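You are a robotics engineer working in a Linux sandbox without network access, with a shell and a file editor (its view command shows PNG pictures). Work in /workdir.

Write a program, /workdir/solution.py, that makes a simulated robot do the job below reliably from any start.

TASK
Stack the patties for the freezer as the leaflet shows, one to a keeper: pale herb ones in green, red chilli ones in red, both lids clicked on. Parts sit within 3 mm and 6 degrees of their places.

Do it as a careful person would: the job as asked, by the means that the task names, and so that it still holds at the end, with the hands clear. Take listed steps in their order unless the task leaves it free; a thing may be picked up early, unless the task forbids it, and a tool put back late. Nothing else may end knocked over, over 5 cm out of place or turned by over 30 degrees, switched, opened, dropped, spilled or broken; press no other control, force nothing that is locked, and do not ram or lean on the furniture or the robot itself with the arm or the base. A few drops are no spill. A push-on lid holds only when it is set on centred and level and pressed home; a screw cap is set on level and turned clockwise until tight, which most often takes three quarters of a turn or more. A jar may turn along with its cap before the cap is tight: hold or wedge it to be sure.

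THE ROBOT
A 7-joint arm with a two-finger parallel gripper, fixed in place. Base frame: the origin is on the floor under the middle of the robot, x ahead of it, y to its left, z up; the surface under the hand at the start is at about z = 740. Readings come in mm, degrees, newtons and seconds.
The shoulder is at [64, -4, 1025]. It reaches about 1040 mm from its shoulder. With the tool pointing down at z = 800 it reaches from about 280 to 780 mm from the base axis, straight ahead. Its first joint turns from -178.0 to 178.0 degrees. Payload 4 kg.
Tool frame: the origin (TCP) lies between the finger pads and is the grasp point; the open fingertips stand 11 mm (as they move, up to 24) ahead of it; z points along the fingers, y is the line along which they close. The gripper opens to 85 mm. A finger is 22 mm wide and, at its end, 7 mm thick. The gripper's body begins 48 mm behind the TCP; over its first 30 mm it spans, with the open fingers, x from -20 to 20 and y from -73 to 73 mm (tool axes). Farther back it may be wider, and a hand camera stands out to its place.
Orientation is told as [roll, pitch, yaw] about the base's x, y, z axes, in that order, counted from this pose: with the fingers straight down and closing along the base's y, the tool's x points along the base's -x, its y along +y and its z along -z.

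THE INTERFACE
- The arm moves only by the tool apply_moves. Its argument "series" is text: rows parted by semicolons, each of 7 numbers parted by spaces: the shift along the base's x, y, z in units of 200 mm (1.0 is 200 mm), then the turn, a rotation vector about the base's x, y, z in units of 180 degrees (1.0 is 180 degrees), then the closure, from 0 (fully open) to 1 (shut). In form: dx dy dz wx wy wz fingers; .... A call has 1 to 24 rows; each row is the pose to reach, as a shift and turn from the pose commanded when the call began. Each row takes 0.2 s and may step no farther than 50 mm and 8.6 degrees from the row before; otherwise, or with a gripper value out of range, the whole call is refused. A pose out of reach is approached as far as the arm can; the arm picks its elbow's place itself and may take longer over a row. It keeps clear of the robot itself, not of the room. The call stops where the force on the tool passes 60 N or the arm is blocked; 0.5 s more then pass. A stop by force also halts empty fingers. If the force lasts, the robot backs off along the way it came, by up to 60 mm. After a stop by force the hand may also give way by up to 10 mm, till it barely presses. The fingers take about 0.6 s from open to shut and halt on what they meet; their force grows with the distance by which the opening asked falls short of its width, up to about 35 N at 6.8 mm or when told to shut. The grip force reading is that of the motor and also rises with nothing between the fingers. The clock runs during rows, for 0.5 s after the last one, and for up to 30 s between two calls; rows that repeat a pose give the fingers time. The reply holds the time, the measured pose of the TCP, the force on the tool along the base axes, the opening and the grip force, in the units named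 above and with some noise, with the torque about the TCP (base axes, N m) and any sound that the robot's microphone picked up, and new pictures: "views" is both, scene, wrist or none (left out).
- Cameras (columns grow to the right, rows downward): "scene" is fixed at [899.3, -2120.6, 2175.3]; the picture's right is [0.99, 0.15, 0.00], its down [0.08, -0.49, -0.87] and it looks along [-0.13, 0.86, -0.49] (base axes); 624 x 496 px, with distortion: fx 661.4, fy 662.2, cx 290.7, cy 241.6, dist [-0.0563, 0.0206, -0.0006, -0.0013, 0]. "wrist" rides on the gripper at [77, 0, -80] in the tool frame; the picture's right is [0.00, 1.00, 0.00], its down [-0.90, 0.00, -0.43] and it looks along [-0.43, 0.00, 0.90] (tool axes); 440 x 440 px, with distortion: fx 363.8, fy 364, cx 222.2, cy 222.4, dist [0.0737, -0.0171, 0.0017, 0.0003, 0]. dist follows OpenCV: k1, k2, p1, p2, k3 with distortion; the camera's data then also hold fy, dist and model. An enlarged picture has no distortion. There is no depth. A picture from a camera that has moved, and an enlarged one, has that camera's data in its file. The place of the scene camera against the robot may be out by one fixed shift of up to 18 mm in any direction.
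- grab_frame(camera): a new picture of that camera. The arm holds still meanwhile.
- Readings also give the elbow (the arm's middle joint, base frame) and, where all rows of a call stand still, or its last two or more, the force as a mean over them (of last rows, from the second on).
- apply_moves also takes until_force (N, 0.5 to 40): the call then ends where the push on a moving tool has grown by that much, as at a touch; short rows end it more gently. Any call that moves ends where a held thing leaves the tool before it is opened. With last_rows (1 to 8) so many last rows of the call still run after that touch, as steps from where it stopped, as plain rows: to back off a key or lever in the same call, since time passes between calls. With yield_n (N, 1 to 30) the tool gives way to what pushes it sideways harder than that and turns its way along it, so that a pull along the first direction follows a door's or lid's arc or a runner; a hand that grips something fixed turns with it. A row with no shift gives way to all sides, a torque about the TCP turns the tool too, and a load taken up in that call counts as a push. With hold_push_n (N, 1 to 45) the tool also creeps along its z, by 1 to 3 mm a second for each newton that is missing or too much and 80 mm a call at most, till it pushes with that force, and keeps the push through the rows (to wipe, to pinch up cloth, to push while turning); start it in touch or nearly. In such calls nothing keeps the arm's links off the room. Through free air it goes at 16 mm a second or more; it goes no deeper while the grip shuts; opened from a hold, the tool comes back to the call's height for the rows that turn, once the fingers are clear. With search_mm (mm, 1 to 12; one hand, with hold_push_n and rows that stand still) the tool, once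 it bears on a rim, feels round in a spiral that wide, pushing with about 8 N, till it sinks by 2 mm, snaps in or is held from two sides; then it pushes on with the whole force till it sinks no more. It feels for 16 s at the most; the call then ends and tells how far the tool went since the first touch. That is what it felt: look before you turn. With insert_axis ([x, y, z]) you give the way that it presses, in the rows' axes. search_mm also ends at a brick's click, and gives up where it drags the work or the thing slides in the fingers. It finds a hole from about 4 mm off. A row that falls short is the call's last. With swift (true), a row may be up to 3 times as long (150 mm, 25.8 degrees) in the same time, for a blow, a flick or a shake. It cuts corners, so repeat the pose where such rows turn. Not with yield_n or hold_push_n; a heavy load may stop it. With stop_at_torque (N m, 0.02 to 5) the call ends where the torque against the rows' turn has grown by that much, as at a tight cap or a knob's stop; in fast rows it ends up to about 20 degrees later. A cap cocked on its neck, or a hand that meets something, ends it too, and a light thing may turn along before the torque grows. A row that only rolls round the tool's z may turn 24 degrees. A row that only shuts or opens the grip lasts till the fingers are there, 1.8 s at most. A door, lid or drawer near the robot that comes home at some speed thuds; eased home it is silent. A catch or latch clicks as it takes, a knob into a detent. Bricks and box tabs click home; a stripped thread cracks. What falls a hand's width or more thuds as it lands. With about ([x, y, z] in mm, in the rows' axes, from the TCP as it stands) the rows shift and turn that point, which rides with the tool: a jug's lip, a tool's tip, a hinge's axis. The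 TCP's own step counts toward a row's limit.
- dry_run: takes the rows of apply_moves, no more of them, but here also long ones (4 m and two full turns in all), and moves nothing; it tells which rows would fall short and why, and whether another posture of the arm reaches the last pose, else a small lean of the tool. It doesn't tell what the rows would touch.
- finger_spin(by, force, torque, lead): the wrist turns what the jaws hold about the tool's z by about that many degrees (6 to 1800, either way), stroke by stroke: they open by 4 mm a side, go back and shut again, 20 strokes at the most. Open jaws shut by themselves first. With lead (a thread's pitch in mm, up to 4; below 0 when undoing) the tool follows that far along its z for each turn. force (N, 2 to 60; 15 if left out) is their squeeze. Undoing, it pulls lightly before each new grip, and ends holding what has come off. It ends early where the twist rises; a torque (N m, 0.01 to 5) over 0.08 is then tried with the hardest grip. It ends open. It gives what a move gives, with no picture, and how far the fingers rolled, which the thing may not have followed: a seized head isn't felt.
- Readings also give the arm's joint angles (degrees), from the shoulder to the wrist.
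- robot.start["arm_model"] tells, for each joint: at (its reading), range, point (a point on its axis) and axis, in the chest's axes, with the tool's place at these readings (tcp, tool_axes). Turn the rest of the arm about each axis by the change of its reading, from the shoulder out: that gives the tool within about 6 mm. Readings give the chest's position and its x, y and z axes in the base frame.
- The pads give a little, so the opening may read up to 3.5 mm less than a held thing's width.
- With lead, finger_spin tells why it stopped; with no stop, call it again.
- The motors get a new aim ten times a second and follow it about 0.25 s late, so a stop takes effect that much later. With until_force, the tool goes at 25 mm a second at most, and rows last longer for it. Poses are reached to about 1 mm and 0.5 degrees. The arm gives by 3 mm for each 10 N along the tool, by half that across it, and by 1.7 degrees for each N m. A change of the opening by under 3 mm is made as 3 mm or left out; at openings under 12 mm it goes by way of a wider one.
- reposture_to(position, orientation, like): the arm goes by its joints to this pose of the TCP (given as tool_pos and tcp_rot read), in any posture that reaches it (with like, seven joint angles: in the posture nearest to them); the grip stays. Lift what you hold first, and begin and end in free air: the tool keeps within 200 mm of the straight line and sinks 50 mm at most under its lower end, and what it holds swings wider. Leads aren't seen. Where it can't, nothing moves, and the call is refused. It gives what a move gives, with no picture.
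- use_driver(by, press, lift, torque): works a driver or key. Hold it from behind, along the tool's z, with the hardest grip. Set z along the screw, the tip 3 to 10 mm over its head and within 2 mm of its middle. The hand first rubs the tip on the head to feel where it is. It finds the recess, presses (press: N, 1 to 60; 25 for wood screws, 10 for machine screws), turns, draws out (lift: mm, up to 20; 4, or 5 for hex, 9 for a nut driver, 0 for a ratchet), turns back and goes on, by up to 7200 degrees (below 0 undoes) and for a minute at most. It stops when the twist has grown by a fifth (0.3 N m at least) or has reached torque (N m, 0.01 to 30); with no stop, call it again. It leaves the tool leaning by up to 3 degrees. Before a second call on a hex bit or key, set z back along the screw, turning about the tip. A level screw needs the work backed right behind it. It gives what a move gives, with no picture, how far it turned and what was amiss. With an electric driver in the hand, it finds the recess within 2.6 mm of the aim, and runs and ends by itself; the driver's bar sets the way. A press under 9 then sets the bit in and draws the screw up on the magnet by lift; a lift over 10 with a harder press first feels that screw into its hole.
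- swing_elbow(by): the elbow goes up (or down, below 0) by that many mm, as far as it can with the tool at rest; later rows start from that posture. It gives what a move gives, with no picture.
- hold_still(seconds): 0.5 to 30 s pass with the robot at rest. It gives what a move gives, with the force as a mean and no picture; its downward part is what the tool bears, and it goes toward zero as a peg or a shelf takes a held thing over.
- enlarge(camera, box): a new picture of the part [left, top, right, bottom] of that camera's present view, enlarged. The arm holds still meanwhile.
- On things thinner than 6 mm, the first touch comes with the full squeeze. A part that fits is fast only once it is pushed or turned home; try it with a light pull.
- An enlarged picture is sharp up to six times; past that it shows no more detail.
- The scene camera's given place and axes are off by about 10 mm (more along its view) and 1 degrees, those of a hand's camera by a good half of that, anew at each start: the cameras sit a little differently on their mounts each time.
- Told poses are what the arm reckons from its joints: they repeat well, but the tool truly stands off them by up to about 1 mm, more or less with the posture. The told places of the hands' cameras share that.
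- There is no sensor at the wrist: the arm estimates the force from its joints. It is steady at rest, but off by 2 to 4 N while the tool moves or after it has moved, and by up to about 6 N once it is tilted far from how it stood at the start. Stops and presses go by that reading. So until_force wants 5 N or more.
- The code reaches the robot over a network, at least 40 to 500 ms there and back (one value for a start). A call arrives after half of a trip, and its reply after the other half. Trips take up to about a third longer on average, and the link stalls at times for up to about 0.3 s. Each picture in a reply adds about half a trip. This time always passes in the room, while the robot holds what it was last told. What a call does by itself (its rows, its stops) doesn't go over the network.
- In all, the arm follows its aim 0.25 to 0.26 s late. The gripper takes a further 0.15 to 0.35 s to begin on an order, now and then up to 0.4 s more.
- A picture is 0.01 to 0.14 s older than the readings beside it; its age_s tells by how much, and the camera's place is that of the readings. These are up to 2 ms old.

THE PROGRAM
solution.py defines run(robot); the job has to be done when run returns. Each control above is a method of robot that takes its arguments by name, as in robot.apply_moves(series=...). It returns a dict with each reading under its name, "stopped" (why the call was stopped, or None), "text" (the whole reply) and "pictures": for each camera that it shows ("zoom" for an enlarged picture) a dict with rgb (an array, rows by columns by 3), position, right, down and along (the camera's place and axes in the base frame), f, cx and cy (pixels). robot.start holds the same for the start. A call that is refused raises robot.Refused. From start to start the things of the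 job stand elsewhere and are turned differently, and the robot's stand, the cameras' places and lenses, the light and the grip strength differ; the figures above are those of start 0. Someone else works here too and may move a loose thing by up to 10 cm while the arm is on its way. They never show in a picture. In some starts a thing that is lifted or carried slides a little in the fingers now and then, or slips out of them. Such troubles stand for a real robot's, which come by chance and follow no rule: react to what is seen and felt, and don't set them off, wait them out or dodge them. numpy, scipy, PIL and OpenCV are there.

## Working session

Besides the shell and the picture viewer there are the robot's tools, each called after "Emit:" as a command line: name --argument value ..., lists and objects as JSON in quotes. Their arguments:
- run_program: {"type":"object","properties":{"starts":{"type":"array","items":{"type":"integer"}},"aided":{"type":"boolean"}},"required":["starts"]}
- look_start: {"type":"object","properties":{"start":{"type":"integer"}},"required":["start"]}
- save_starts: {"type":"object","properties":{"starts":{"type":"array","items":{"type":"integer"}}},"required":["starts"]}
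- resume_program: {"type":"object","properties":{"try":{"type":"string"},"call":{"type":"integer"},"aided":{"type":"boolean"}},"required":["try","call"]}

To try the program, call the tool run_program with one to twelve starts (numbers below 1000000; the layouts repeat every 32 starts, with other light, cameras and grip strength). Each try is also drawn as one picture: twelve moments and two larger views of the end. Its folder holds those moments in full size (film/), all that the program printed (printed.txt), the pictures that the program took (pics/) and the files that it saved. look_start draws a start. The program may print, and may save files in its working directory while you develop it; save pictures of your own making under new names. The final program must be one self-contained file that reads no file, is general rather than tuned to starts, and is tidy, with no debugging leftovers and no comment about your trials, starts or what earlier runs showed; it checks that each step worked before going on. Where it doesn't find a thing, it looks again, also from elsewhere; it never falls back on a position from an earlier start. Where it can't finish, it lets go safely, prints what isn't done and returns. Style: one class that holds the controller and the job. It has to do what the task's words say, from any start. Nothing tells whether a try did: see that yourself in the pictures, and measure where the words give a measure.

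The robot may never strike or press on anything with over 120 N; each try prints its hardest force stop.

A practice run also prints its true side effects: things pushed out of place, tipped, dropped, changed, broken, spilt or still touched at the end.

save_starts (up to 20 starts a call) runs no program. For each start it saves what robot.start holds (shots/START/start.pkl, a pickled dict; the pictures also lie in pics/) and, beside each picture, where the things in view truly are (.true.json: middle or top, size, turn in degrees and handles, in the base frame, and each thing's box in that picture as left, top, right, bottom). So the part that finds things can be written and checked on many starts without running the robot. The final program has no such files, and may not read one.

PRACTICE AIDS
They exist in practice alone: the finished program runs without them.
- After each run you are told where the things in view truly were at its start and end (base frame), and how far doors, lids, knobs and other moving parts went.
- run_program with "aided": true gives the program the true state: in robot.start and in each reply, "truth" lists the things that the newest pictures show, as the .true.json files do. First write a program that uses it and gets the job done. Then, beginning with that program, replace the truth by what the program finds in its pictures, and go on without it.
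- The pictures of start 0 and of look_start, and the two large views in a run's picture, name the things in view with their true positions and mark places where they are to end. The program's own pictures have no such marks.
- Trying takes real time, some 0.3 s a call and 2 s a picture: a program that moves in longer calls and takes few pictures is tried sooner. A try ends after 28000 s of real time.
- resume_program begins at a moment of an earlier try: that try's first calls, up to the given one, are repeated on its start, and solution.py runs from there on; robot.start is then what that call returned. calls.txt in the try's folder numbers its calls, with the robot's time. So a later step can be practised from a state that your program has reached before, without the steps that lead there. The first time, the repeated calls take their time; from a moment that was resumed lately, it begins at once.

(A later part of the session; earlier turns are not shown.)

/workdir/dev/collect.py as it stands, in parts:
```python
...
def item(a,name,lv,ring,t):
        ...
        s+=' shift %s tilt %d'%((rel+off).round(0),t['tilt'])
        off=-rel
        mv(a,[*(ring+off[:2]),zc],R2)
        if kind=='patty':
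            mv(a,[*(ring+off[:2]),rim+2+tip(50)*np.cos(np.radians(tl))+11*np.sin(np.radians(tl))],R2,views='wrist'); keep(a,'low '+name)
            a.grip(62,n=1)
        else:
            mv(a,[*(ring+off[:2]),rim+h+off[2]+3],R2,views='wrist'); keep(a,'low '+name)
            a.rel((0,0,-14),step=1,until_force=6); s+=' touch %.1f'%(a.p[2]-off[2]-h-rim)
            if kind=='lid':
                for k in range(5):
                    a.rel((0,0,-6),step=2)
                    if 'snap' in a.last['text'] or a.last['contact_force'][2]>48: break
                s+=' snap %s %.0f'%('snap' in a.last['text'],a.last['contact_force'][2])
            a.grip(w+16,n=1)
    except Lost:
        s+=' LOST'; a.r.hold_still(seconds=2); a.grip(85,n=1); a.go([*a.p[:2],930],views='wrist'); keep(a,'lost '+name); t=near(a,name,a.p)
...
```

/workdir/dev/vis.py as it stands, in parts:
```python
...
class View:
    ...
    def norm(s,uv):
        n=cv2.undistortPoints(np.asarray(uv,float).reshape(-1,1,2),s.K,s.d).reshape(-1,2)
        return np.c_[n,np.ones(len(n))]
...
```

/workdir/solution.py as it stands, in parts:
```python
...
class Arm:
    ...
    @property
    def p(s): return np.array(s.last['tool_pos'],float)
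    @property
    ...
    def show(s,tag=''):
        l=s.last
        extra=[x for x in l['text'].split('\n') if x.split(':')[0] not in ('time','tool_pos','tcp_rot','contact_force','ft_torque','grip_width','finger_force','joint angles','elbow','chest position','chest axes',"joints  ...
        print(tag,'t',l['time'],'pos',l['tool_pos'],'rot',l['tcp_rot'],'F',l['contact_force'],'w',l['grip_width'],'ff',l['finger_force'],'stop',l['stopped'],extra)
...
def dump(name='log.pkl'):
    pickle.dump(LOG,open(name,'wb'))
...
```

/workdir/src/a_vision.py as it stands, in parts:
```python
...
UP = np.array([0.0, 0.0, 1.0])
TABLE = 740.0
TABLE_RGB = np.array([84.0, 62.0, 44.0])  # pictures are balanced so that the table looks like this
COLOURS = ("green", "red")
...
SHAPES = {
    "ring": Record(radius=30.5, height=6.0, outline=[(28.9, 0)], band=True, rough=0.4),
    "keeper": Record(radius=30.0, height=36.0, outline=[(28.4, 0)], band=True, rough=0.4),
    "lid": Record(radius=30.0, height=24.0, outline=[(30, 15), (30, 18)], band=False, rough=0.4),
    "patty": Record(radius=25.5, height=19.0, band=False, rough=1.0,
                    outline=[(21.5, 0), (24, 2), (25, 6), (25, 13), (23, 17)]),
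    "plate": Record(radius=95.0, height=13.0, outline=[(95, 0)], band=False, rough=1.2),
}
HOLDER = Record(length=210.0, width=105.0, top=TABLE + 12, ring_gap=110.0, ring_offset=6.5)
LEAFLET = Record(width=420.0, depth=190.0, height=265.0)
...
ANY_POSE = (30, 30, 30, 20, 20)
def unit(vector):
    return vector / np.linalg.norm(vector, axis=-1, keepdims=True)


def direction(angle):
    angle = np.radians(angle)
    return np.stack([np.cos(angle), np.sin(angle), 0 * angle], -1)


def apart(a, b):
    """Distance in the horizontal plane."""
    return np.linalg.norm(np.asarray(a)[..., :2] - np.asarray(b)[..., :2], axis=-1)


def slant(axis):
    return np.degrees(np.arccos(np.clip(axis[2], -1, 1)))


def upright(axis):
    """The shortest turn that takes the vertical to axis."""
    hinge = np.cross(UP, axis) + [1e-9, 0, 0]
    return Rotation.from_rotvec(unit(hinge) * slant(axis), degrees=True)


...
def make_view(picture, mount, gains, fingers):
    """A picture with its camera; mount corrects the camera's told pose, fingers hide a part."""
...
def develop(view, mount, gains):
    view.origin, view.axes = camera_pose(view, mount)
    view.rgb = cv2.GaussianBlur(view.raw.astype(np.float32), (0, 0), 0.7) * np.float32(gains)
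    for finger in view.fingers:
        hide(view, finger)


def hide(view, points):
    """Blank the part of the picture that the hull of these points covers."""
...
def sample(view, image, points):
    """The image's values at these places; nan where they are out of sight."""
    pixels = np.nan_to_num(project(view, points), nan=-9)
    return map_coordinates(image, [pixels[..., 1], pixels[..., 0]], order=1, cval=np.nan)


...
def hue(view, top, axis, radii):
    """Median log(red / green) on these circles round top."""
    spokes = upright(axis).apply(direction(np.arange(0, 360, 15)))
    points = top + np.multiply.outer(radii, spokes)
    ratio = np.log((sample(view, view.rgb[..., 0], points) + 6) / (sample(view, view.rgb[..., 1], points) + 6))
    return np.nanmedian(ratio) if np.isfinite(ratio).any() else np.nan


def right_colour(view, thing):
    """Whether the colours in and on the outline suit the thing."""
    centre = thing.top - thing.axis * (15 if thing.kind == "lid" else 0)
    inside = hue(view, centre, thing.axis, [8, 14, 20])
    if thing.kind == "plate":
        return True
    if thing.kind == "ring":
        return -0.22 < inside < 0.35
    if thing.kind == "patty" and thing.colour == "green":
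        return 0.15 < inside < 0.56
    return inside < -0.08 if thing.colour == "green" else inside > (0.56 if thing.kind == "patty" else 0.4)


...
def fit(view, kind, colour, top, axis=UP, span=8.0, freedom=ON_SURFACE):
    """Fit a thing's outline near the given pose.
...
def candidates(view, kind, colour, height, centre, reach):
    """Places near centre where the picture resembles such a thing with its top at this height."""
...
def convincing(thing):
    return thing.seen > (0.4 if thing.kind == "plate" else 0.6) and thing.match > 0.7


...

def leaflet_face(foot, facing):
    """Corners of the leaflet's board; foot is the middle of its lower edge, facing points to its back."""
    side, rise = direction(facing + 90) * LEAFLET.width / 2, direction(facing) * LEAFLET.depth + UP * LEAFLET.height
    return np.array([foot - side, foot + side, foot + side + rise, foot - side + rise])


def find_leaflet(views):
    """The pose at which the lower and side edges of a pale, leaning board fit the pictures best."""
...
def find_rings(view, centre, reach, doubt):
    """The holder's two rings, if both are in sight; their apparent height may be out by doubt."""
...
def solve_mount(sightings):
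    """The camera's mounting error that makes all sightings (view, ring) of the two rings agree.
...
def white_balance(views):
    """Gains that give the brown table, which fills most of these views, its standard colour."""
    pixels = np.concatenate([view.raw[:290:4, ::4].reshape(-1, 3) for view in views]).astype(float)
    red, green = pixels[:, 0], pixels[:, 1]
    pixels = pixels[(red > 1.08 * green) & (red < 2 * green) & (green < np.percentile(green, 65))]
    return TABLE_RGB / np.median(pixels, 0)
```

```bash
cd /workdir; python3 - <<'E'
s=open('src/a_vision.py').read()
s=s.replace("outline=[(21.5, 0), (24, 2), (25, 6), (25, 13), (23, 17)]","outline=[(23, 2), (23.8, 3.3), (24.6, 8), (24.4, 12), (23.9, 14)]")
s=s.replace('''        return -0.22 < inside < 0.35''','''        band = hue(view, centre, thing.axis, [28.9]) - inside
        return -0.22 < inside < 0.35 and (band < -0.1 if thing.colour == "green" else band > 0.2)''')
s=s.replace('''    return thing.seen > (0.4 if thing.kind == "plate" else 0.6) and thing.match > 0.7''',
'''    shape = SHAPES[thing.kind]
    return thing.seen > (0.4 if thing.kind == "plate" else 0.6) and thing.match > shape.match


def find(view, kind, colour, centre, reach, support):
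    """Upright things of one sort near centre; support tells how high the surface is at a place."""
    shape, found = SHAPES[kind], []
    for place in candidates(view, kind, colour, support(centre) + shape.height, centre, reach):
        rise = support(place) + shape.height - place[2]
        place = place + (place - view.origin) * rise / (place[2] - view.origin[2])
        thing = fit(view, kind, colour, place)
        if convincing(thing) and right_colour(view, thing):
            found.append(thing)
    return found''')
s=s.replace("band=True, rough=0.4)","band=True, rough=0.4, match=0.75)").replace("band=False, rough=0.4)","band=False, rough=0.4, match=0.82)").replace("band=False, rough=1.0,","band=False, rough=1.0, match=0.7,").replace("rough=1.2)","rough=1.2, match=0.8)")
s=s.replace('''def leaflet_face(foot, facing):
    """Corners of the leaflet's board; foot is the middle of its lower edge, facing points to its back."""
    side, rise = direction(facing + 90) * LEAFLET.width / 2, direction(facing) * LEAFLET.depth + UP * LEAFLET.height
    return np.array([foot - side, foot + side, foot + side + rise, foot - side + rise])
''','''def leaflet_face(leaflet):
    """Points on the leaflet's board; foot is the middle of its lower edge, facing points to its back."""
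    side = direction(leaflet.facing + 90) * LEAFLET.width
    rise = direction(leaflet.facing) * LEAFLET.depth + UP * LEAFLET.height
    return leaflet.foot + np.mgrid[-0.5:0.5:25j, 0:1:20j].reshape(2, -1).T @ np.array([side, rise])
''')
open('src/a_vision.py','w').write(s)
E
cat > src/b_robot.py <<'E'


# ---------------------------------------------------------------- the hand and the arm

SHOULDER = np.array([60.0, 0.0, 1025.0])
HAND_LENGTH = 312.0  # from the wrist to the TCP
DOWNWARD = Rotation.from_matrix(np.diag([-1.0, 1.0, -1.0]))  # the tool's axes at zero roll, pitch and yaw
SURVEY_HEIGHT = 1120.0
TURNS = (0, 17, -17, 34, -34, 51, -51, 68, -68, 85, -85)

# opening: to go round the thing; width: between the pads; depth: how far down they hold it.
GRIPS = {
    "keeper": Record(opening=74.0, width=60.0, depth=20.0, squeeze=55.0),
    "patty": Record(opening=63.0, width=50.0, depth=10.5, squeeze=49.4),
    "lid": Record(opening=42.0, width=21.0, depth=13.0, squeeze=0.0),
}
NESTING = 6.0  # how deep a keeper's foot or a lid's plug goes into the rim below
PATTY_DEPTH = 8.0  # how far a patty's top lies under its keeper's rim
STEPS = ("keeper", "patty") * 3 + ("lid",)


def bearing(place):
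    return np.degrees(np.arctan2(place[1], place[0] - SHOULDER[0]))


def polar(radius, angle, height):
    return SHOULDER * [1, 1, 0] + radius * direction(angle) + height * UP


def spin(angle):
    return Rotation.from_euler("z", angle, degrees=True)


def attitude(heading, lean=0.0):
    """The tool's axes with the camera on the side of heading and the fingers leaning that way."""
    return spin(heading + 180) * Rotation.from_euler("y", lean, degrees=True) * DOWNWARD


def reachable(position, axes):
    wrist = position - axes.apply([0, 0, HAND_LENGTH])
    return 275 < np.linalg.norm(wrist - SHOULDER) < 712 and apart(wrist, SHOULDER) > 190


def fingertip(opening):
    """How far the fingertips stand ahead of the TCP."""
    return np.interp(opening, [20, 40, 50, 60, 70, 85], [24, 22.4, 20.8, 19, 16.2, 11])


def finger_points(opening, spare=0.0):
    """Points on the two fingers, in the tool's frame."""
    section = np.array([(0, 0), (7, 0), (0, -18), (9, -18), (0, -37), (15, -37), (0, -55), (28, -55)])
    return [np.array([(x, side * (opening / 2 + y), fingertip(opening) + z + spare)
                      for x in (-11 - spare, 0, 11 + spare) for y, z in section]) for side in (-1, 1)]


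def hand_points(opening):
    """Points on the fingers, the gripper's body, the camera and the wrist, in the tool's frame."""
    body = np.mgrid[-20:20:2j, -73:73:9j, -48:-48:1j].reshape(3, -1).T
    camera = np.mgrid[40:105:4j, -28:28:3j, -52:-52:1j].reshape(3, -1).T
    wrist = [48 * direction(np.arange(0, 360, 30)) - UP * back for back in (78, 130, 190, 250, 310)]
    return np.concatenate(finger_points(opening) + [body, camera] + wrist)


def cylinder(top, axis, radius, height):
    circle = upright(axis).apply(radius * direction(np.arange(0, 360, 20)))
    return np.concatenate([top + circle, top + circle - axis * height])


def name(kind, colour):
    return f"{'herb' if colour == 'green' else 'chilli'} patty" if kind == "patty" else f"{colour} {kind}"


class PattyStacker:
    """The robot's controller and the job. A step that goes wrong raises RuntimeError."""

    def __init__(self, robot):
        self.robot = robot
        self.reply = robot.start
        self.opening = 85.0
        self.mount = np.zeros(6)
        self.gains = np.ones(3)
        self.leaflet = None
        self.stacks = {}  # by colour: the middle of the uppermost rim
        self.done = {colour: 0 for colour in COLOURS}
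        self.plates = []
        self.things = []  # loose keepers, patties and lids
        self.held = None  # the thing in the hand, its pose in the tool's frame

    # ------------------------------------------------------------ moving

    @property
    def position(self):
        return np.array(self.reply["tool_pos"], float)

    @property
    def axes(self):
        return Rotation.from_euler("xyz", self.reply["tcp_rot"], degrees=True) * DOWNWARD

    def send(self, rows, **options):
        """One call; each row is a shift and a turn from the pose last commanded."""
        series = ";".join(" ".join(f"{value:.6f}" for value in (*shift / 200, *turn / 180, 1 - self.opening / 85))
                          for shift, turn in rows)
        self.reply = self.robot.apply_moves(series=series, **options)
        stopped = self.reply["stopped"]
        if stopped and "left the tool" in stopped:
            raise RuntimeError("it slipped out of the fingers")
        if stopped and "until_force" not in options:
            raise RuntimeError(f"the arm stopped: {stopped}")

    def follow(self, poses, look=False):
        """Move through these poses, more gently with a load; with look, end with a picture."""
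        stride, swing = (30, 6) if self.held else (45, 8)
        steps = [(self.position, self.axes)]
        for position, axes in poses:
            start, start_axes = steps[-1]
            turn = (axes * start_axes.inv()).as_rotvec(degrees=True)
            count = int(max(np.linalg.norm(position - start) / stride, np.linalg.norm(turn) / swing)) + 1
            steps += [(start + (position - start) * share, Rotation.from_rotvec(turn * share, degrees=True) * start_axes)
                      for share in np.arange(1, count + 1) / count]
        steps = steps[1:] + steps[-1:] * (2 if look else 1)
        while steps:
            batch, steps = steps[:18], steps[18:]
            self.send([(position - self.position, (axes * self.axes.inv()).as_rotvec(degrees=True))
                       for position, axes in batch], **({"views": "wrist"} if look and not steps else {}))
            if np.linalg.norm(batch[-1][0] - self.position) > 4:
                raise RuntimeError("the arm fell short of its aim")
        return self.view() if look else None

    def go(self, position, axes=None, look=False):
        return self.follow([(position, self.axes if axes is None else axes)], look)

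    def rise(self, height, look=False):
        """Go straight up, as far as the arm reaches."""
        while height > 5 and not reachable(self.position + height * UP, self.axes):
            height -= 5
        return self.go(self.position + height * UP, look=look)

    def feel_down(self, depth, stride=4.0, force=7):
        """Go down by depth or until something is touched; tells whether it was."""
        count = int(max(depth, 0) / stride) + 1
        self.send([(-UP * depth * row / count, np.zeros(3)) for row in range(1, count + 1)], until_force=force)
        return bool(self.reply["stopped"])

    def set_fingers(self, opening):
        self.opening = opening
        self.send([(np.zeros(3), np.zeros(3))])

    def travel(self, position, axes, look=False):
        """Go there round the robot's column, no higher than it takes to clear what is on the table."""
        start, shares = self.position, np.linspace(0, 1, 25)
        angles = np.linspace(bearing(start), bearing(position), len(shares))
        turning = Slerp([0, 1], Rotation.concatenate([spin(-angles[0]) * self.axes, spin(-angles[-1]) * axes]))
        attitudes = [spin(angle) * turning(share) for angle, share in zip(angles, shares)]
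        radii = np.linspace(apart(start, SHOULDER), apart(position, SHOULDER), len(shares))
        routes = []
        for detour in (0, 50, 100, 160, 230):
            bend = detour * np.minimum(1, 1.3 * np.sin(np.pi * shares))
            path = np.array([polar(*place) for place in
                             zip(radii - bend, angles, np.linspace(start[2], position[2], len(shares)))])
            lacking = [max(0, 10 - self.clearance(place, turn, 12)) for place, turn in zip(path, attitudes)]
            needed = path[:, 2] + lacking
            path[:, 2] = (needed[None] - 0.5 * np.maximum(apart(path[:, None], path[None]) - 30, 0)).max(1)
            blocked = sum(not reachable(place, turn) for place, turn in zip(path, attitudes))
            routes.append((300 * blocked + path[:, 2].max() + 0.1 * detour, path))
        path = min(routes, key=lambda route: route[0])[1]
        poses = [(path[0], attitudes[0])]
        for pose in zip(path[1:-1], attitudes[1:-1]):
            if np.linalg.norm(pose[0] - poses[-1][0]) > 20 or (pose[1] * poses[-1][1].inv()).magnitude() > 0.08:
                poses.append(pose)
        return self.follow(poses + [(path[-1], axes), (position, axes)], look)

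    # ------------------------------------------------------------ what stands where

    def on_holder(self, points, margin):
        if not self.stacks:
            return np.zeros(np.shape(points)[:-1], bool)
        green, red = (self.stacks[colour] * [1, 1, 0] for colour in COLOURS)
        along, offset = unit(red - green), points - (green + red) / 2
        return ((abs(offset @ along) < HOLDER.length / 2 + margin)
                & (abs(offset @ np.cross(UP, along) + HOLDER.ring_offset) < HOLDER.width / 2 + margin))

    def support(self, place):
        """The height of the surface on which a thing there stands."""
        for plate in self.plates:
            if apart(place, plate.top) < SHAPES["plate"].radius:
                return TABLE + np.interp(apart(place, plate.top), [50, 90], [5, 11])
        return HOLDER.top if self.on_holder(place, 0) else TABLE

    def skyline(self, points, margin, ignore=None):
        """For each point, the height of the tallest thing within margin of it."""
        heights = [np.where(self.on_holder(points, margin), HOLDER.top, TABLE)]
        for plate in self.plates:
            distance = apart(points, plate.top)
            heights.append((TABLE + np.interp(distance + margin, [72, 93], [5, 13]))
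                           * (distance < SHAPES["plate"].radius + margin))
        for colour, rim in self.stacks.items():
            lid = SHAPES["lid"].height - NESTING if self.done[colour] == len(STEPS) else 0
            heights.append((rim[2] + lid) * (apart(points, rim) < SHAPES["ring"].radius + margin))
        for thing in self.things:
            if thing is not ignore:
                heights.append(thing.top[2] * (apart(points, thing.top) < SHAPES[thing.kind].radius + margin))
        if self.leaflet:
            offset, room = points - self.leaflet.foot, margin + 15
            back = offset @ direction(self.leaflet.facing) + room
            over = abs(offset @ direction(self.leaflet.facing + 90)) < LEAFLET.width / 2 + room
            heights.append((TABLE + LEAFLET.height * np.clip(back / LEAFLET.depth, 0, 1))
                           * (over & (back < LEAFLET.depth + 2 * room)))
        return np.max(heights, 0)

    def clearance(self, position, axes, margin, opening=None, ignore=None, loaded=True):
        """The least gap under the hand and its load in this pose."""
        points = hand_points(opening or max(self.opening, self.reply["grip_width"]))
        if self.held and loaded:
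            shape = SHAPES[self.held.kind]
            points = np.concatenate([points, cylinder(self.held.top, self.held.axis, shape.radius, shape.height)])
        points = position + axes.apply(points)
        return (points[:, 2] - self.skyline(points, margin, ignore)).min()

    # ------------------------------------------------------------ looking

    def view(self):
        fingers = [self.position + self.axes.apply(finger) for finger in finger_points(self.reply["grip_width"], 1)]
        return make_view(self.reply["pictures"]["wrist"], self.mount, self.gains, fingers)

    def look(self):
        return self.go(self.position, look=True)

    def look_at(self, target, distance, turn=0, lean=20, aside=0.0):
        """A picture with target a little above its middle, or aside, and at about this distance."""
        sight = unit(np.array([-0.33, aside, 0.94]))
        for further in range(0, 200, 40):
            for outward in range(0, 41, 8):
                tip = Rotation.from_rotvec(direction(bearing(target) - 90) * outward, degrees=True)
                for share in (1, 0.5, 0):
                    axes = tip * attitude(bearing(target) + turn, lean * share)
                    position = target - axes.apply(sight * (distance + further) + [77, 0, -80])
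                    if reachable(position, axes) and self.clearance(position, axes, 15) > 15:
                        return self.travel(position, axes, look=True)
        raise RuntimeError("there is no place to look from")

    def look_down(self, radius, angle):
        return self.go(polar(radius, angle, SURVEY_HEIGHT), attitude(angle, 29), look=True)

    def observe(self, view):
        """Bring the lists of plates and loose things up to date from one picture."""
        hide(view, leaflet_face(self.leaflet))
        for colour, rim in self.stacks.items():
            if self.done[colour]:
                hide(view, cylinder(rim, UP, 32, rim[2] - HOLDER.top))
        drop = view.origin[2] - TABLE
        centre, reach = view.origin + view.axes[:, 2] * drop / -view.axes[2, 2], 0.85 * drop
        for plate in find(view, "plate", None, centre, reach, lambda place: TABLE):
            twins = [other for other in self.plates if apart(other.top, plate.top) < 150]
            if not twins or plate.seen > twins[0].seen or apart(plate.top, twins[0].top) > 12:
                self.plates = [other for other in self.plates if apart(other.top, plate.top) >= 150] + [plate]
        found = []
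        for kind in GRIPS:
            for colour in COLOURS:
                found += [thing for thing in find(view, kind, colour, centre, reach, self.support)
                          if apart(thing.top, self.stacks[colour]) < 650 and apart(thing.top, SHOULDER) < 1000
                          and all(apart(thing.top, other.top) > 25 for other in found)]
        for thing in self.things:
            if all(apart(thing.top, other.top) > 35 for other in found):
                outline = cylinder(thing.top, thing.axis, SHAPES[thing.kind].radius + 5, 0)
                if np.isfinite(sample(view, view.rgb[..., 0], outline)).mean() < 0.9:
                    found.append(thing)
        self.things = found

    def loose(self, kind, colour):
        return [thing for thing in self.things if (thing.kind, thing.colour) == (kind, colour)]

    def survey(self):
        """Find the holder and the leaflet, calibrate the camera on the rings, and list the things."""
        self.rise(SURVEY_HEIGHT - self.position[2])
        self.reply = self.robot.reposture_to(
            position=polar(400, 0, SURVEY_HEIGHT).tolist(), like=[0, 10, 0, 80, 0, 90, 0],
            orientation=(attitude(0) * DOWNWARD.inv()).as_euler("xyz", degrees=True).tolist())
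        self.set_fingers(85)
        views, sightings = [], []
        for radius, angle in ((400, -45), (400, 0), (400, 45), (400, 90), (550, 68), (550, 23), (550, -23), (550, -68)):
            if sightings and radius > 400:
                break
            view = self.look_down(radius, angle)
            views.append(view)
            sightings += [(view, ring) for ring in find_rings(view, polar(radius + 100, angle, 0), 350, 14)]
        if not sightings:
            raise RuntimeError("the holder was not found")
        self.mount, rings, _ = solve_mount(sightings)
        holder = np.array([*rings.mean(0), HOLDER.top])
        views += [self.look_down(620, bearing(holder) + turn) for turn in (32, 0, -32)]
        self.gains = white_balance(views[-3:])
        for view in views:
            develop(view, self.mount, self.gains)
        self.leaflet = find_leaflet(views)
        sightings += [(view, ring) for view in views[-3:] for ring in find_rings(view, holder, 150, 0)]
        self.calibrate(holder, sightings)
        for view in views:
            develop(view, self.mount, self.gains)
        self.leaflet = find_leaflet(views)
        for view in views + views:
            self.observe(view)

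    def calibrate(self, holder, sightings):
        for _ in range(3):
            for turn, lean, distance, aside in ((-70, 10, 300, 0.15), (0, 5, 230, 0), (70, 10, 300, -0.15), (20, 25, 240, 0)):
                view = self.look_at(holder, distance, turn, lean, aside)
                sightings += [(view, ring) for ring in find_rings(view, holder, 180, 14)]
            if len(sightings) < 6:
                continue
            mount, rings, misfit = solve_mount(sightings)
            if misfit < 0.4:
                self.mount = mount
                self.stacks = {colour: np.array([*ring, HOLDER.top + SHAPES["ring"].height])
                               for colour, ring in zip(COLOURS, rings)}
                return
            holder, sightings = np.mean([ring.top for _, ring in sightings[-2:]], 0), []
        raise RuntimeError("the pictures of the holder do not agree")

    def search(self, kind, colour):
        """Look over the table, outward from the holder, until such a thing shows."""
        middle = bearing(self.stacks[colour])
        for radius in (500, 680, 330, 780):
            for turn in (0, 25, -25, 50, -50):
                if self.loose(kind, colour):
                    return
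                self.observe(self.look_at(polar(radius + 60, middle + turn, TABLE), 420))
        raise RuntimeError("none was found")

    # ------------------------------------------------------------ picking up

    def grasp_pose(self, thing, turn, lean):
        grip, slope = GRIPS[thing.kind], np.sin(np.radians(lean))
        axes = upright(thing.axis) * attitude(bearing(thing.top) + turn, lean)
        crossing = -7 * slope  # where the thing's axis passes the fingers' ends
        depth = grip.depth - (0 if thing.kind == "patty" else (11 + crossing) * slope)
        return thing.top - thing.axis * depth - axes.apply([crossing, 0, fingertip(grip.width)]), axes

    def plan_grasp(self, thing):
        """The turn and lean of the hand that leave most room and reach both the thing and its stack."""
        rim, options = self.stacks[thing.colour], []
        for lean in range(0, 43, 6):
            if not reachable(rim + 85 * UP, attitude(bearing(rim), lean)) and apart(rim, SHOULDER) > 600:
                continue
            for turn in TURNS:
                position, axes = self.grasp_pose(thing, turn, lean)
                if reachable(position, axes) and reachable(position + 70 * UP, axes):
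                    room = sum(self.clearance(position, axes, margin, GRIPS[thing.kind].opening, thing) > 0.8
                               for margin in (0, 2, 4, 7, 11))
                    options.append((np.interp(room, range(6), [500, 90, 50, 25, 8, 0]) + lean + abs(turn) / 12, turn, lean))
        if not options or min(options)[0] >= 500:
            raise RuntimeError("the fingers cannot get at it")
        return min(options)[1:]

    def sight(self, view, thing, reach):
        """Measure a listed thing anew; tells how far it has moved, or None if it is not there."""
        found = find(view, thing.kind, thing.colour, thing.top, reach, self.support)
        if not found:
            return None
        nearest = min(found, key=lambda other: apart(other.top, thing.top))
        moved, thing.top = apart(nearest.top, thing.top), nearest.top
        return moved

    def approach(self, kind, colour):
        """Bring the open fingers round such a thing; it may be moved meanwhile, so keep looking."""
        place = self.stacks[colour]
        for _ in range(10):
            self.search(kind, colour)
            place = min(self.loose(kind, colour), key=lambda thing: apart(thing.top, place)).top
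            self.opening = 85.0
            self.observe(self.look_at(place, 240))
            thing = min(self.loose(kind, colour), key=lambda thing: apart(thing.top, place), default=None)
            if thing is None or apart(thing.top, place) > 60:
                self.observe(self.look_at(place, 380))
                continue
            grasp = self.plan_grasp(thing)
            self.opening = GRIPS[kind].opening
            position, axes = self.grasp_pose(thing, *grasp)
            moved = self.sight(self.travel(position + 45 * UP, axes, look=True), thing, 40)
            if moved is None or moved > 4:
                continue
            position, axes = self.grasp_pose(thing, *grasp)
            moved = self.sight(self.go(position + (GRIPS[kind].depth + 8) * UP, axes, look=True), thing, 25)
            if moved is not None and moved < 1.5:
                position, axes = self.grasp_pose(thing, *grasp)
                self.go(np.array([*position[:2], self.position[2]]), axes)
                if not self.feel_down(self.position[2] - position[2]):
                    return thing
            self.rise(50)
        raise RuntimeError("it could not be approached")

    def grip_softly(self):
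        """Close on a patty just enough to hold it: any further, and the jaws squeeze with a force that dents."""
        squeeze = GRIPS["patty"].squeeze
        for attempt in range(14):
            self.set_fingers(squeeze)
            force = self.reply["finger_force"]
            self.reply = self.robot.hold_still(seconds=0.5)
            force = (force + self.reply["finger_force"]) / 2
            if max(0.9 - 0.04 * attempt, 0.5) < force < 8:
                return
            if force < 0.3:
                squeeze -= 0.05 if attempt < 6 else 0.2
            self.set_fingers(GRIPS["patty"].opening)
        raise RuntimeError("the fingers get no hold on it")

    def pick(self, kind, colour):
        thing = self.approach(kind, colour)
        if kind == "patty":
            self.grip_softly()
        else:
            self.set_fingers(GRIPS[kind].squeeze)
            if abs(self.reply["grip_width"] - GRIPS[kind].width) > 2.5:
                raise RuntimeError("the fingers closed to the wrong width")
        gripped = fit(self.look(), kind, colour, thing.top, thing.axis)
        if gripped.match < 0.5:
            raise RuntimeError("it is not between the fingers")
        self.things = [other for other in self.things if other is not thing]
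        self.held = Record(kind=kind, colour=colour, source=gripped.top, axis=self.axes.inv().apply(gripped.axis),
                           top=self.axes.inv().apply(gripped.top - self.position))
        self.check_held(self.rise(25, look=True))

    def check_held(self, view):
        """Measure how the thing sits in the fingers now; tells how far it has slid."""
        held = self.held
        top, axis = self.position + self.axes.apply(held.top), self.axes.apply(held.axis)
        now = fit(view, held.kind, held.colour, top, axis, 3, (1, 1, 0.5, 0.3, 0.3))
        if now.match < 0.6 or np.linalg.norm(now.top - top) > 1.0:
            freedom = (3, 3, 5, 1, 1) if held.kind == "patty" else ANY_POSE
            now = max((fit(view, held.kind, held.colour, top - drop * UP, axis, 5, freedom) for drop in (0, 4, 9)),
                      key=lambda option: option.match)
        if now.match < 0.55 or self.reply["grip_width"] < GRIPS[held.kind].width - 4:
            raise RuntimeError("it is no longer held properly")
        held.top, held.axis = self.axes.inv().apply(now.top - self.position), self.axes.inv().apply(now.axis)
        return np.linalg.norm(now.top - top)

    # ------------------------------------------------------------ setting down

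    def carry_pose(self, place, turn):
        """The tool's pose that holds the load level with the middle of its underside at place."""
        axes = attitude(bearing(place) + turn)
        axes = upright(axes.apply(self.held.axis)).inv() * axes
        return place + SHAPES[self.held.kind].height * UP - axes.apply(self.held.top), axes

    def viewpoint(self, rim, turn):
        """Where the load has to be for the camera to see the rim past it."""
        return rim + 22 * UP - 62 * direction(bearing(rim) + turn)

    def plan_delivery(self, rim):
        options = []
        for turn in TURNS:
            seated, waiting = self.carry_pose(rim, turn), self.carry_pose(self.viewpoint(rim, turn), turn)
            if reachable(*seated) and reachable(*waiting) and reachable(seated[0] + 40 * UP, seated[1]):
                lift = max(0, 10 - self.clearance(*waiting, 8))
                room = self.clearance(seated[0] + 22 * UP, seated[1], 12, GRIPS[self.held.kind].opening, loaded=False)
                options.append((lift + 10 * max(0, 20 - room) + abs(turn) / 10, turn, lift))
        if not options:
            raise RuntimeError("the stack is out of reach")
        return min(options)[1:]

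    def sight_rim(self, view, colour, reach):
        """Measure the uppermost rim of a stack anew; tells how far it has moved, or None if it is not there."""
        rim, kind = self.stacks[colour], "keeper" if self.done[colour] else "ring"
        fits = [fit(view, kind, colour, place) for place in [rim] + candidates(view, kind, colour, rim[2], rim, reach)]
        fits = [found for found in fits if found.seen > 0.5 and found.match > 0.75]
        if not fits:
            return None
        self.stacks[colour] = np.array([*min(fits, key=lambda found: apart(found.top, rim)).top[:2], rim[2]])
        return apart(self.stacks[colour], rim)

    def find_stacks(self):
        """Look for both stacks from farther off, in case the holder has been moved."""
        for colour in COLOURS:
            if self.done[colour] < len(STEPS):
                self.sight_rim(self.look_at(self.stacks[colour], 300), colour, 130)

    def line_up(self):
        """Bring the load to just above its stack; gives the hand's turn there."""
        colour = self.held.colour
        for _ in range(5):
            turn, lift = self.plan_delivery(self.stacks[colour])
            view = self.travel(*self.carry_pose(self.viewpoint(self.stacks[colour], turn) + lift * UP, turn), look=True)
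            self.check_held(view)
            moved = self.sight_rim(view, colour, 50)
            if moved is None:
                self.find_stacks()
            elif moved < 4:
                over = self.stacks[colour]
                self.check_held(self.follow([self.carry_pose(over + (22 + lift) * UP, turn),
                                             self.carry_pose(over + 10 * UP, turn)], look=True))
                return turn
        raise RuntimeError("the stack's rim was not found")

    def underside(self):
        held = self.held
        return self.position + self.axes.apply(held.top - held.axis * SHAPES[held.kind].height)

    def seat(self):
        """Lower a keeper or lid until it has gone into the rim below."""
        for nudge in ((0, 0, 0), (0, 0, 0), (1.2, 0, 0), (-0.6, 1, 0), (-0.6, -1, 0)):
            turn = self.line_up()
            rim = self.stacks[self.held.colour]
            for _ in range(2):
                self.go(*self.carry_pose(rim + nudge + 3 * UP, turn))
            self.feel_down(NESTING + 9, stride=1.0, force=6)
            self.check_held(self.look())
            if self.underside()[2] < rim[2] - NESTING / 2:
                return
            self.rise(20)
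        raise RuntimeError("it does not go into the rim")

    def click(self):
        """Press the lid harder and harder until it is heard to snap home; tells whether it did."""
        rest, depth, snapped = self.reply["contact_force"][2], 0.0, "snap" in self.reply["text"]
        while not snapped and depth < 24 and self.reply["contact_force"][2] - rest < 48:
            self.send([(-UP * row, np.zeros(3)) for row in (1.0, 2.0)])
            depth, snapped = depth + 2, "snap" in self.reply["text"]
        give = 0.3 * max(self.reply["contact_force"][2] - rest, 0)
        self.send([(UP * give, np.zeros(3))])
        return snapped

    def lower_patty(self):
        """Dip the patty into its keeper until the fingers, which do not fit inside, are just over the rim."""
        for _ in range(3):
            turn = self.line_up()
            rim = self.stacks[self.held.colour]
            position, axes = self.carry_pose(rim + 3 * UP, turn)
            for _ in range(2):
                self.go(position, axes)
            lowest = min((position + axes.apply(finger))[:, 2].min() for finger in finger_points(GRIPS["patty"].width))
            self.feel_down(lowest - rim[2] - 1.5, stride=1.5, force=6)
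            if self.check_held(self.look()) < 2.5:
                return
            self.rise(20)

    def release(self):
        opening = GRIPS[self.held.kind].opening
        self.held = None
        self.set_fingers(opening)

    def put_aside(self):
        """Leave the hand empty and free: a load goes back to where it was taken from."""
        if self.held:
            try:
                self.check_held(self.look())
                place = self.held.source - SHAPES[self.held.kind].height * UP
                self.travel(*self.carry_pose(place + 12 * UP, 0))
                self.feel_down(12 if self.held.kind == "patty" else 20)
            except RuntimeError:
                pass
            self.release()
        else:
            self.set_fingers(min(self.reply["grip_width"] + 14, 85))
        self.rise(60)

    # ------------------------------------------------------------ the job

    def in_place(self, view, kind, colour):
        """Whether the picture shows such a thing sitting properly on top of its stack."""
        rim = self.stacks[colour]
        if kind == "patty":
            edge = fit(view, "keeper", colour, rim)
            patty = Record(kind=kind, colour=colour, top=edge.top - PATTY_DEPTH * UP, axis=UP)
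            return convincing(edge) and edge.match > 0.85 and right_colour(view, patty)
        top = rim + (SHAPES[kind].height - NESTING) * UP
        found = fit(view, kind, colour, top, freedom=ANY_POSE)
        if convincing(found) and apart(found.top, top) < 4 and abs(found.top[2] - top[2]) < 2.5 and slant(found.axis) < 4:
            if kind == "keeper":
                self.stacks[colour] = np.array([*found.top[:2], top[2]])
            return True
        return False

    def add(self, kind, colour):
        """Put one more thing on a stack, trying again where it fails."""
        for _ in range(8):
            try:
                self.pick(kind, colour)
                if kind == "patty":
                    self.lower_patty()
                else:
                    self.seat()
                if kind == "lid" and not self.click():
                    raise RuntimeError("it did not click")
                self.release()
                if self.in_place(self.rise(65, look=True), kind, colour):
                    return
                raise RuntimeError("it does not sit properly")
            except (RuntimeError, self.robot.Refused) as trouble:
                print(f"{name(kind, colour)}: {trouble}")
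                spot = self.position
                self.put_aside()
                if kind != "lid" and self.in_place(self.look_at(self.stacks[colour], 200), kind, colour):
                    return
                self.observe(self.look_at(np.array([*spot[:2], TABLE]), 330))
        raise RuntimeError(f"gave up on the {name(kind, colour)}")

    def work(self):
        try:
            self.survey()
            for kind in STEPS:
                for colour in COLOURS:
                    self.add(kind, colour)
                    self.done[colour] += 1
            print("Both stacks are filled and closed.")
        except (RuntimeError, self.robot.Refused) as trouble:
            missing = [name(kind, colour) for colour in COLOURS for kind in STEPS[self.done[colour]:]]
            print(f"Stopped: {trouble}. Not stacked: {', '.join(missing)}.")
            self.put_aside()
        self.rise(80)


def run(robot):
    PattyStacker(robot).work()
E
cat > dev/trace.py <<'E'


# ---- development recorder
import pickle, time as _time
_real_run = run
class _Rec:
    def __init__(s, robot):
        s.r=robot; s.start=robot.start; s.Refused=robot.Refused; s.log=[('start',{},robot.start)]; s.notes=[]
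    def __getattr__(s, k):
        def f(**kw):
            r=getattr(s.r,k)(**kw); s.log.append((k,kw,r)); return r
        return f
_REC=None
def _note(*a):
    _REC.notes.append('%4d t%5.0f '%(len(_REC.log)-1,_REC.log[-1][2].get('time',0))+' '.join(str(x) for x in a))
def _fmt(x):
    if isinstance(x,np.ndarray): return str(np.round(x,1).tolist())
    if isinstance(x,float): return '%.2f'%x
    if isinstance(x,Record):
        if hasattr(x,'kind'): return '<%s %s %s tilt%.0f%s>'%(x.colour,x.kind,_fmt(x.top),slant(x.axis),' m%.2f s%.2f'%(x.match,x.seen) if hasattr(x,'match') else '')
        return '<>'
    if isinstance(x,(tuple,list)): return '('+','.join(_fmt(y) for y in x)+')'
    return str(x)
def _wrap(n,extra=None):
    g=getattr(PattyStacker,n,None)
    if g is None: return
    def f(self,*a,**k):
        try: r=g(self,*a,**k)
        except Exception as e: _note(n,'RAISED',repr(e)[:150]); raise
        _note(n,_fmt(a),'->',_fmt(r),extra(self) if extra else ''); return r
    setattr(PattyStacker,n,f)
def _truth(self):
    h=self.held; t=[t for t in self.reply.get('truth') or [] if t['name']==name(h.kind,h.colour)]
    if not t: return ''
    c=self.position+self.axes.apply(h.top-h.axis*SHAPES[h.kind].height/2); t=min(t,key=lambda t:np.linalg.norm(c-t['centre']))
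    return 'err '+_fmt(c-t['centre'])+' tilt %.0f/%d'%(slant(self.axes.apply(h.axis)),t['tilt'])
for _n in ('plan_grasp','sight','plan_delivery','sight_rim','in_place','click','put_aside','find_stacks','find_fallen','right','turn_over'): _wrap(_n)
_wrap('check_held',lambda s:'w%.1f f%.1f '%(s.reply['grip_width'],s.reply['finger_force'])+_truth(s))
_wrap('seat',lambda s:'depth %.1f'%(s.underside()[2]-s.stacks[s.held.colour][2]))
_wrap('grip_softly',lambda s:'asked %.2f f%.1f'%(s.opening,s.reply['finger_force']))
_wrap('calibrate',lambda s:_fmt(s.mount)+_fmt(list(s.stacks.values())))
_wrap('survey',lambda s:' '.join(_fmt(t) for t in s.plates+s.things)+' leaflet %s %.0f %.0f'%(_fmt(s.leaflet.foot),s.leaflet.facing,s.leaflet.score)+_fmt(s.gains))
_wrap('add',lambda s:'elbow %s joints %s'%(s.reply['elbow'],[round(j) for j in s.reply['joint angles']]))
def run(robot):
    global _REC
    _REC=_Rec(robot)
    try: _real_run(_REC)
    finally:
        open('notes.txt','w').write('\n'.join(_REC.notes)+'\n')
        if not getattr(robot,'replay',0): pickle.dump(_REC.log,open('trace.pkl','wb'))
E
cat > dev/build.sh <<'E'
cd /workdir; cat src/a_vision.py src/b_robot.py > solution.py; [ "$1" = dev ] && cat dev/trace.py >> solution.py; python3 -c "import ast;ast.parse(open('/workdir/solution.py').read())"; wc -l solution.py
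E
sh dev/build.sh dev
```

```text
996 solution.py
```

Emit:
run_program --starts '[0]' --aided true

```text
start 0: the program ran to its end; ended at 1701 s after 542 calls; force stops 0; side effects: none; picture: runs/023_start0/film.png
truly, at the start (base frame, mm): keeper holder middle [601.0, 324.0, 749.0], turned -133.0 degrees; green keeper middle [338.0, 328.0, 758.0], turned 135.0 degrees; herb patty middle [473.0, 662.0, 749.0], turned 123.0 degrees; green keeper middle [348.0, 218.0, 758.0], turned 43.0 degrees; herb patty middle [264.0, 604.0, 749.0], turned -171.0 degrees; green keeper middle [197.0, 451.0, 758.0], turned -16.0 degrees; herb patty middle [428.0, 351.0, 749.0], turned 115.0 degrees; red keeper middle [553.0, 59.0, 758.0], turned 141.0 degrees; chilli patty middle [902.0, 182.0, 749.0], turned 114.0 degrees; red keeper middle [621.0, -38.0, 758.0], turned 14.0 degrees; chilli patty middle [814.0, -72.0, 749.0], turned -174.0 degrees; red keeper middle [708.0, -108.0, 758.0], turned -156.0 degrees; chilli patty middle [618.0, 180.0, 749.0], turned 158.0 degrees; green lid middle [518.0, 160.0, 752.0], turned 45.0 degrees; red lid middle [448.0, 118.0, 752.0], turned 139.0 degrees; patty plate middle [412.0, 471.0, 747.0], turned 138.0 degrees
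truly, at the end (base frame, mm): keeper holder middle [601.0, 324.0, 749.0], turned -133.0 degrees; green keeper middle [645.0, 359.0, 770.0], turned 117.0 degrees; green keeper middle [645.0, 360.0, 800.0], turned 38.0 degrees; green keeper middle [646.0, 360.0, 830.0], turned -58.0 degrees; red keeper middle [569.0, 279.0, 770.0], turned 162.0 degrees; red keeper middle [569.0, 280.0, 800.0], turned 45.0 degrees; chilli patty middle [570.0, 279.0, 831.0], turned -140.0 degrees; red keeper middle [569.0, 279.0, 830.0], turned -117.0 degrees; red lid middle [448.0, 118.0, 752.0], turned 139.0 degrees
green lid: it is no longer held properly
green lid: none was found
green lid: none was found
green lid: none was found
green lid: none was found
green lid: none was found
green lid: none was found
green lid: none was found
Stopped: gave up on the green lid. Not stacked: green lid, red lid.
```

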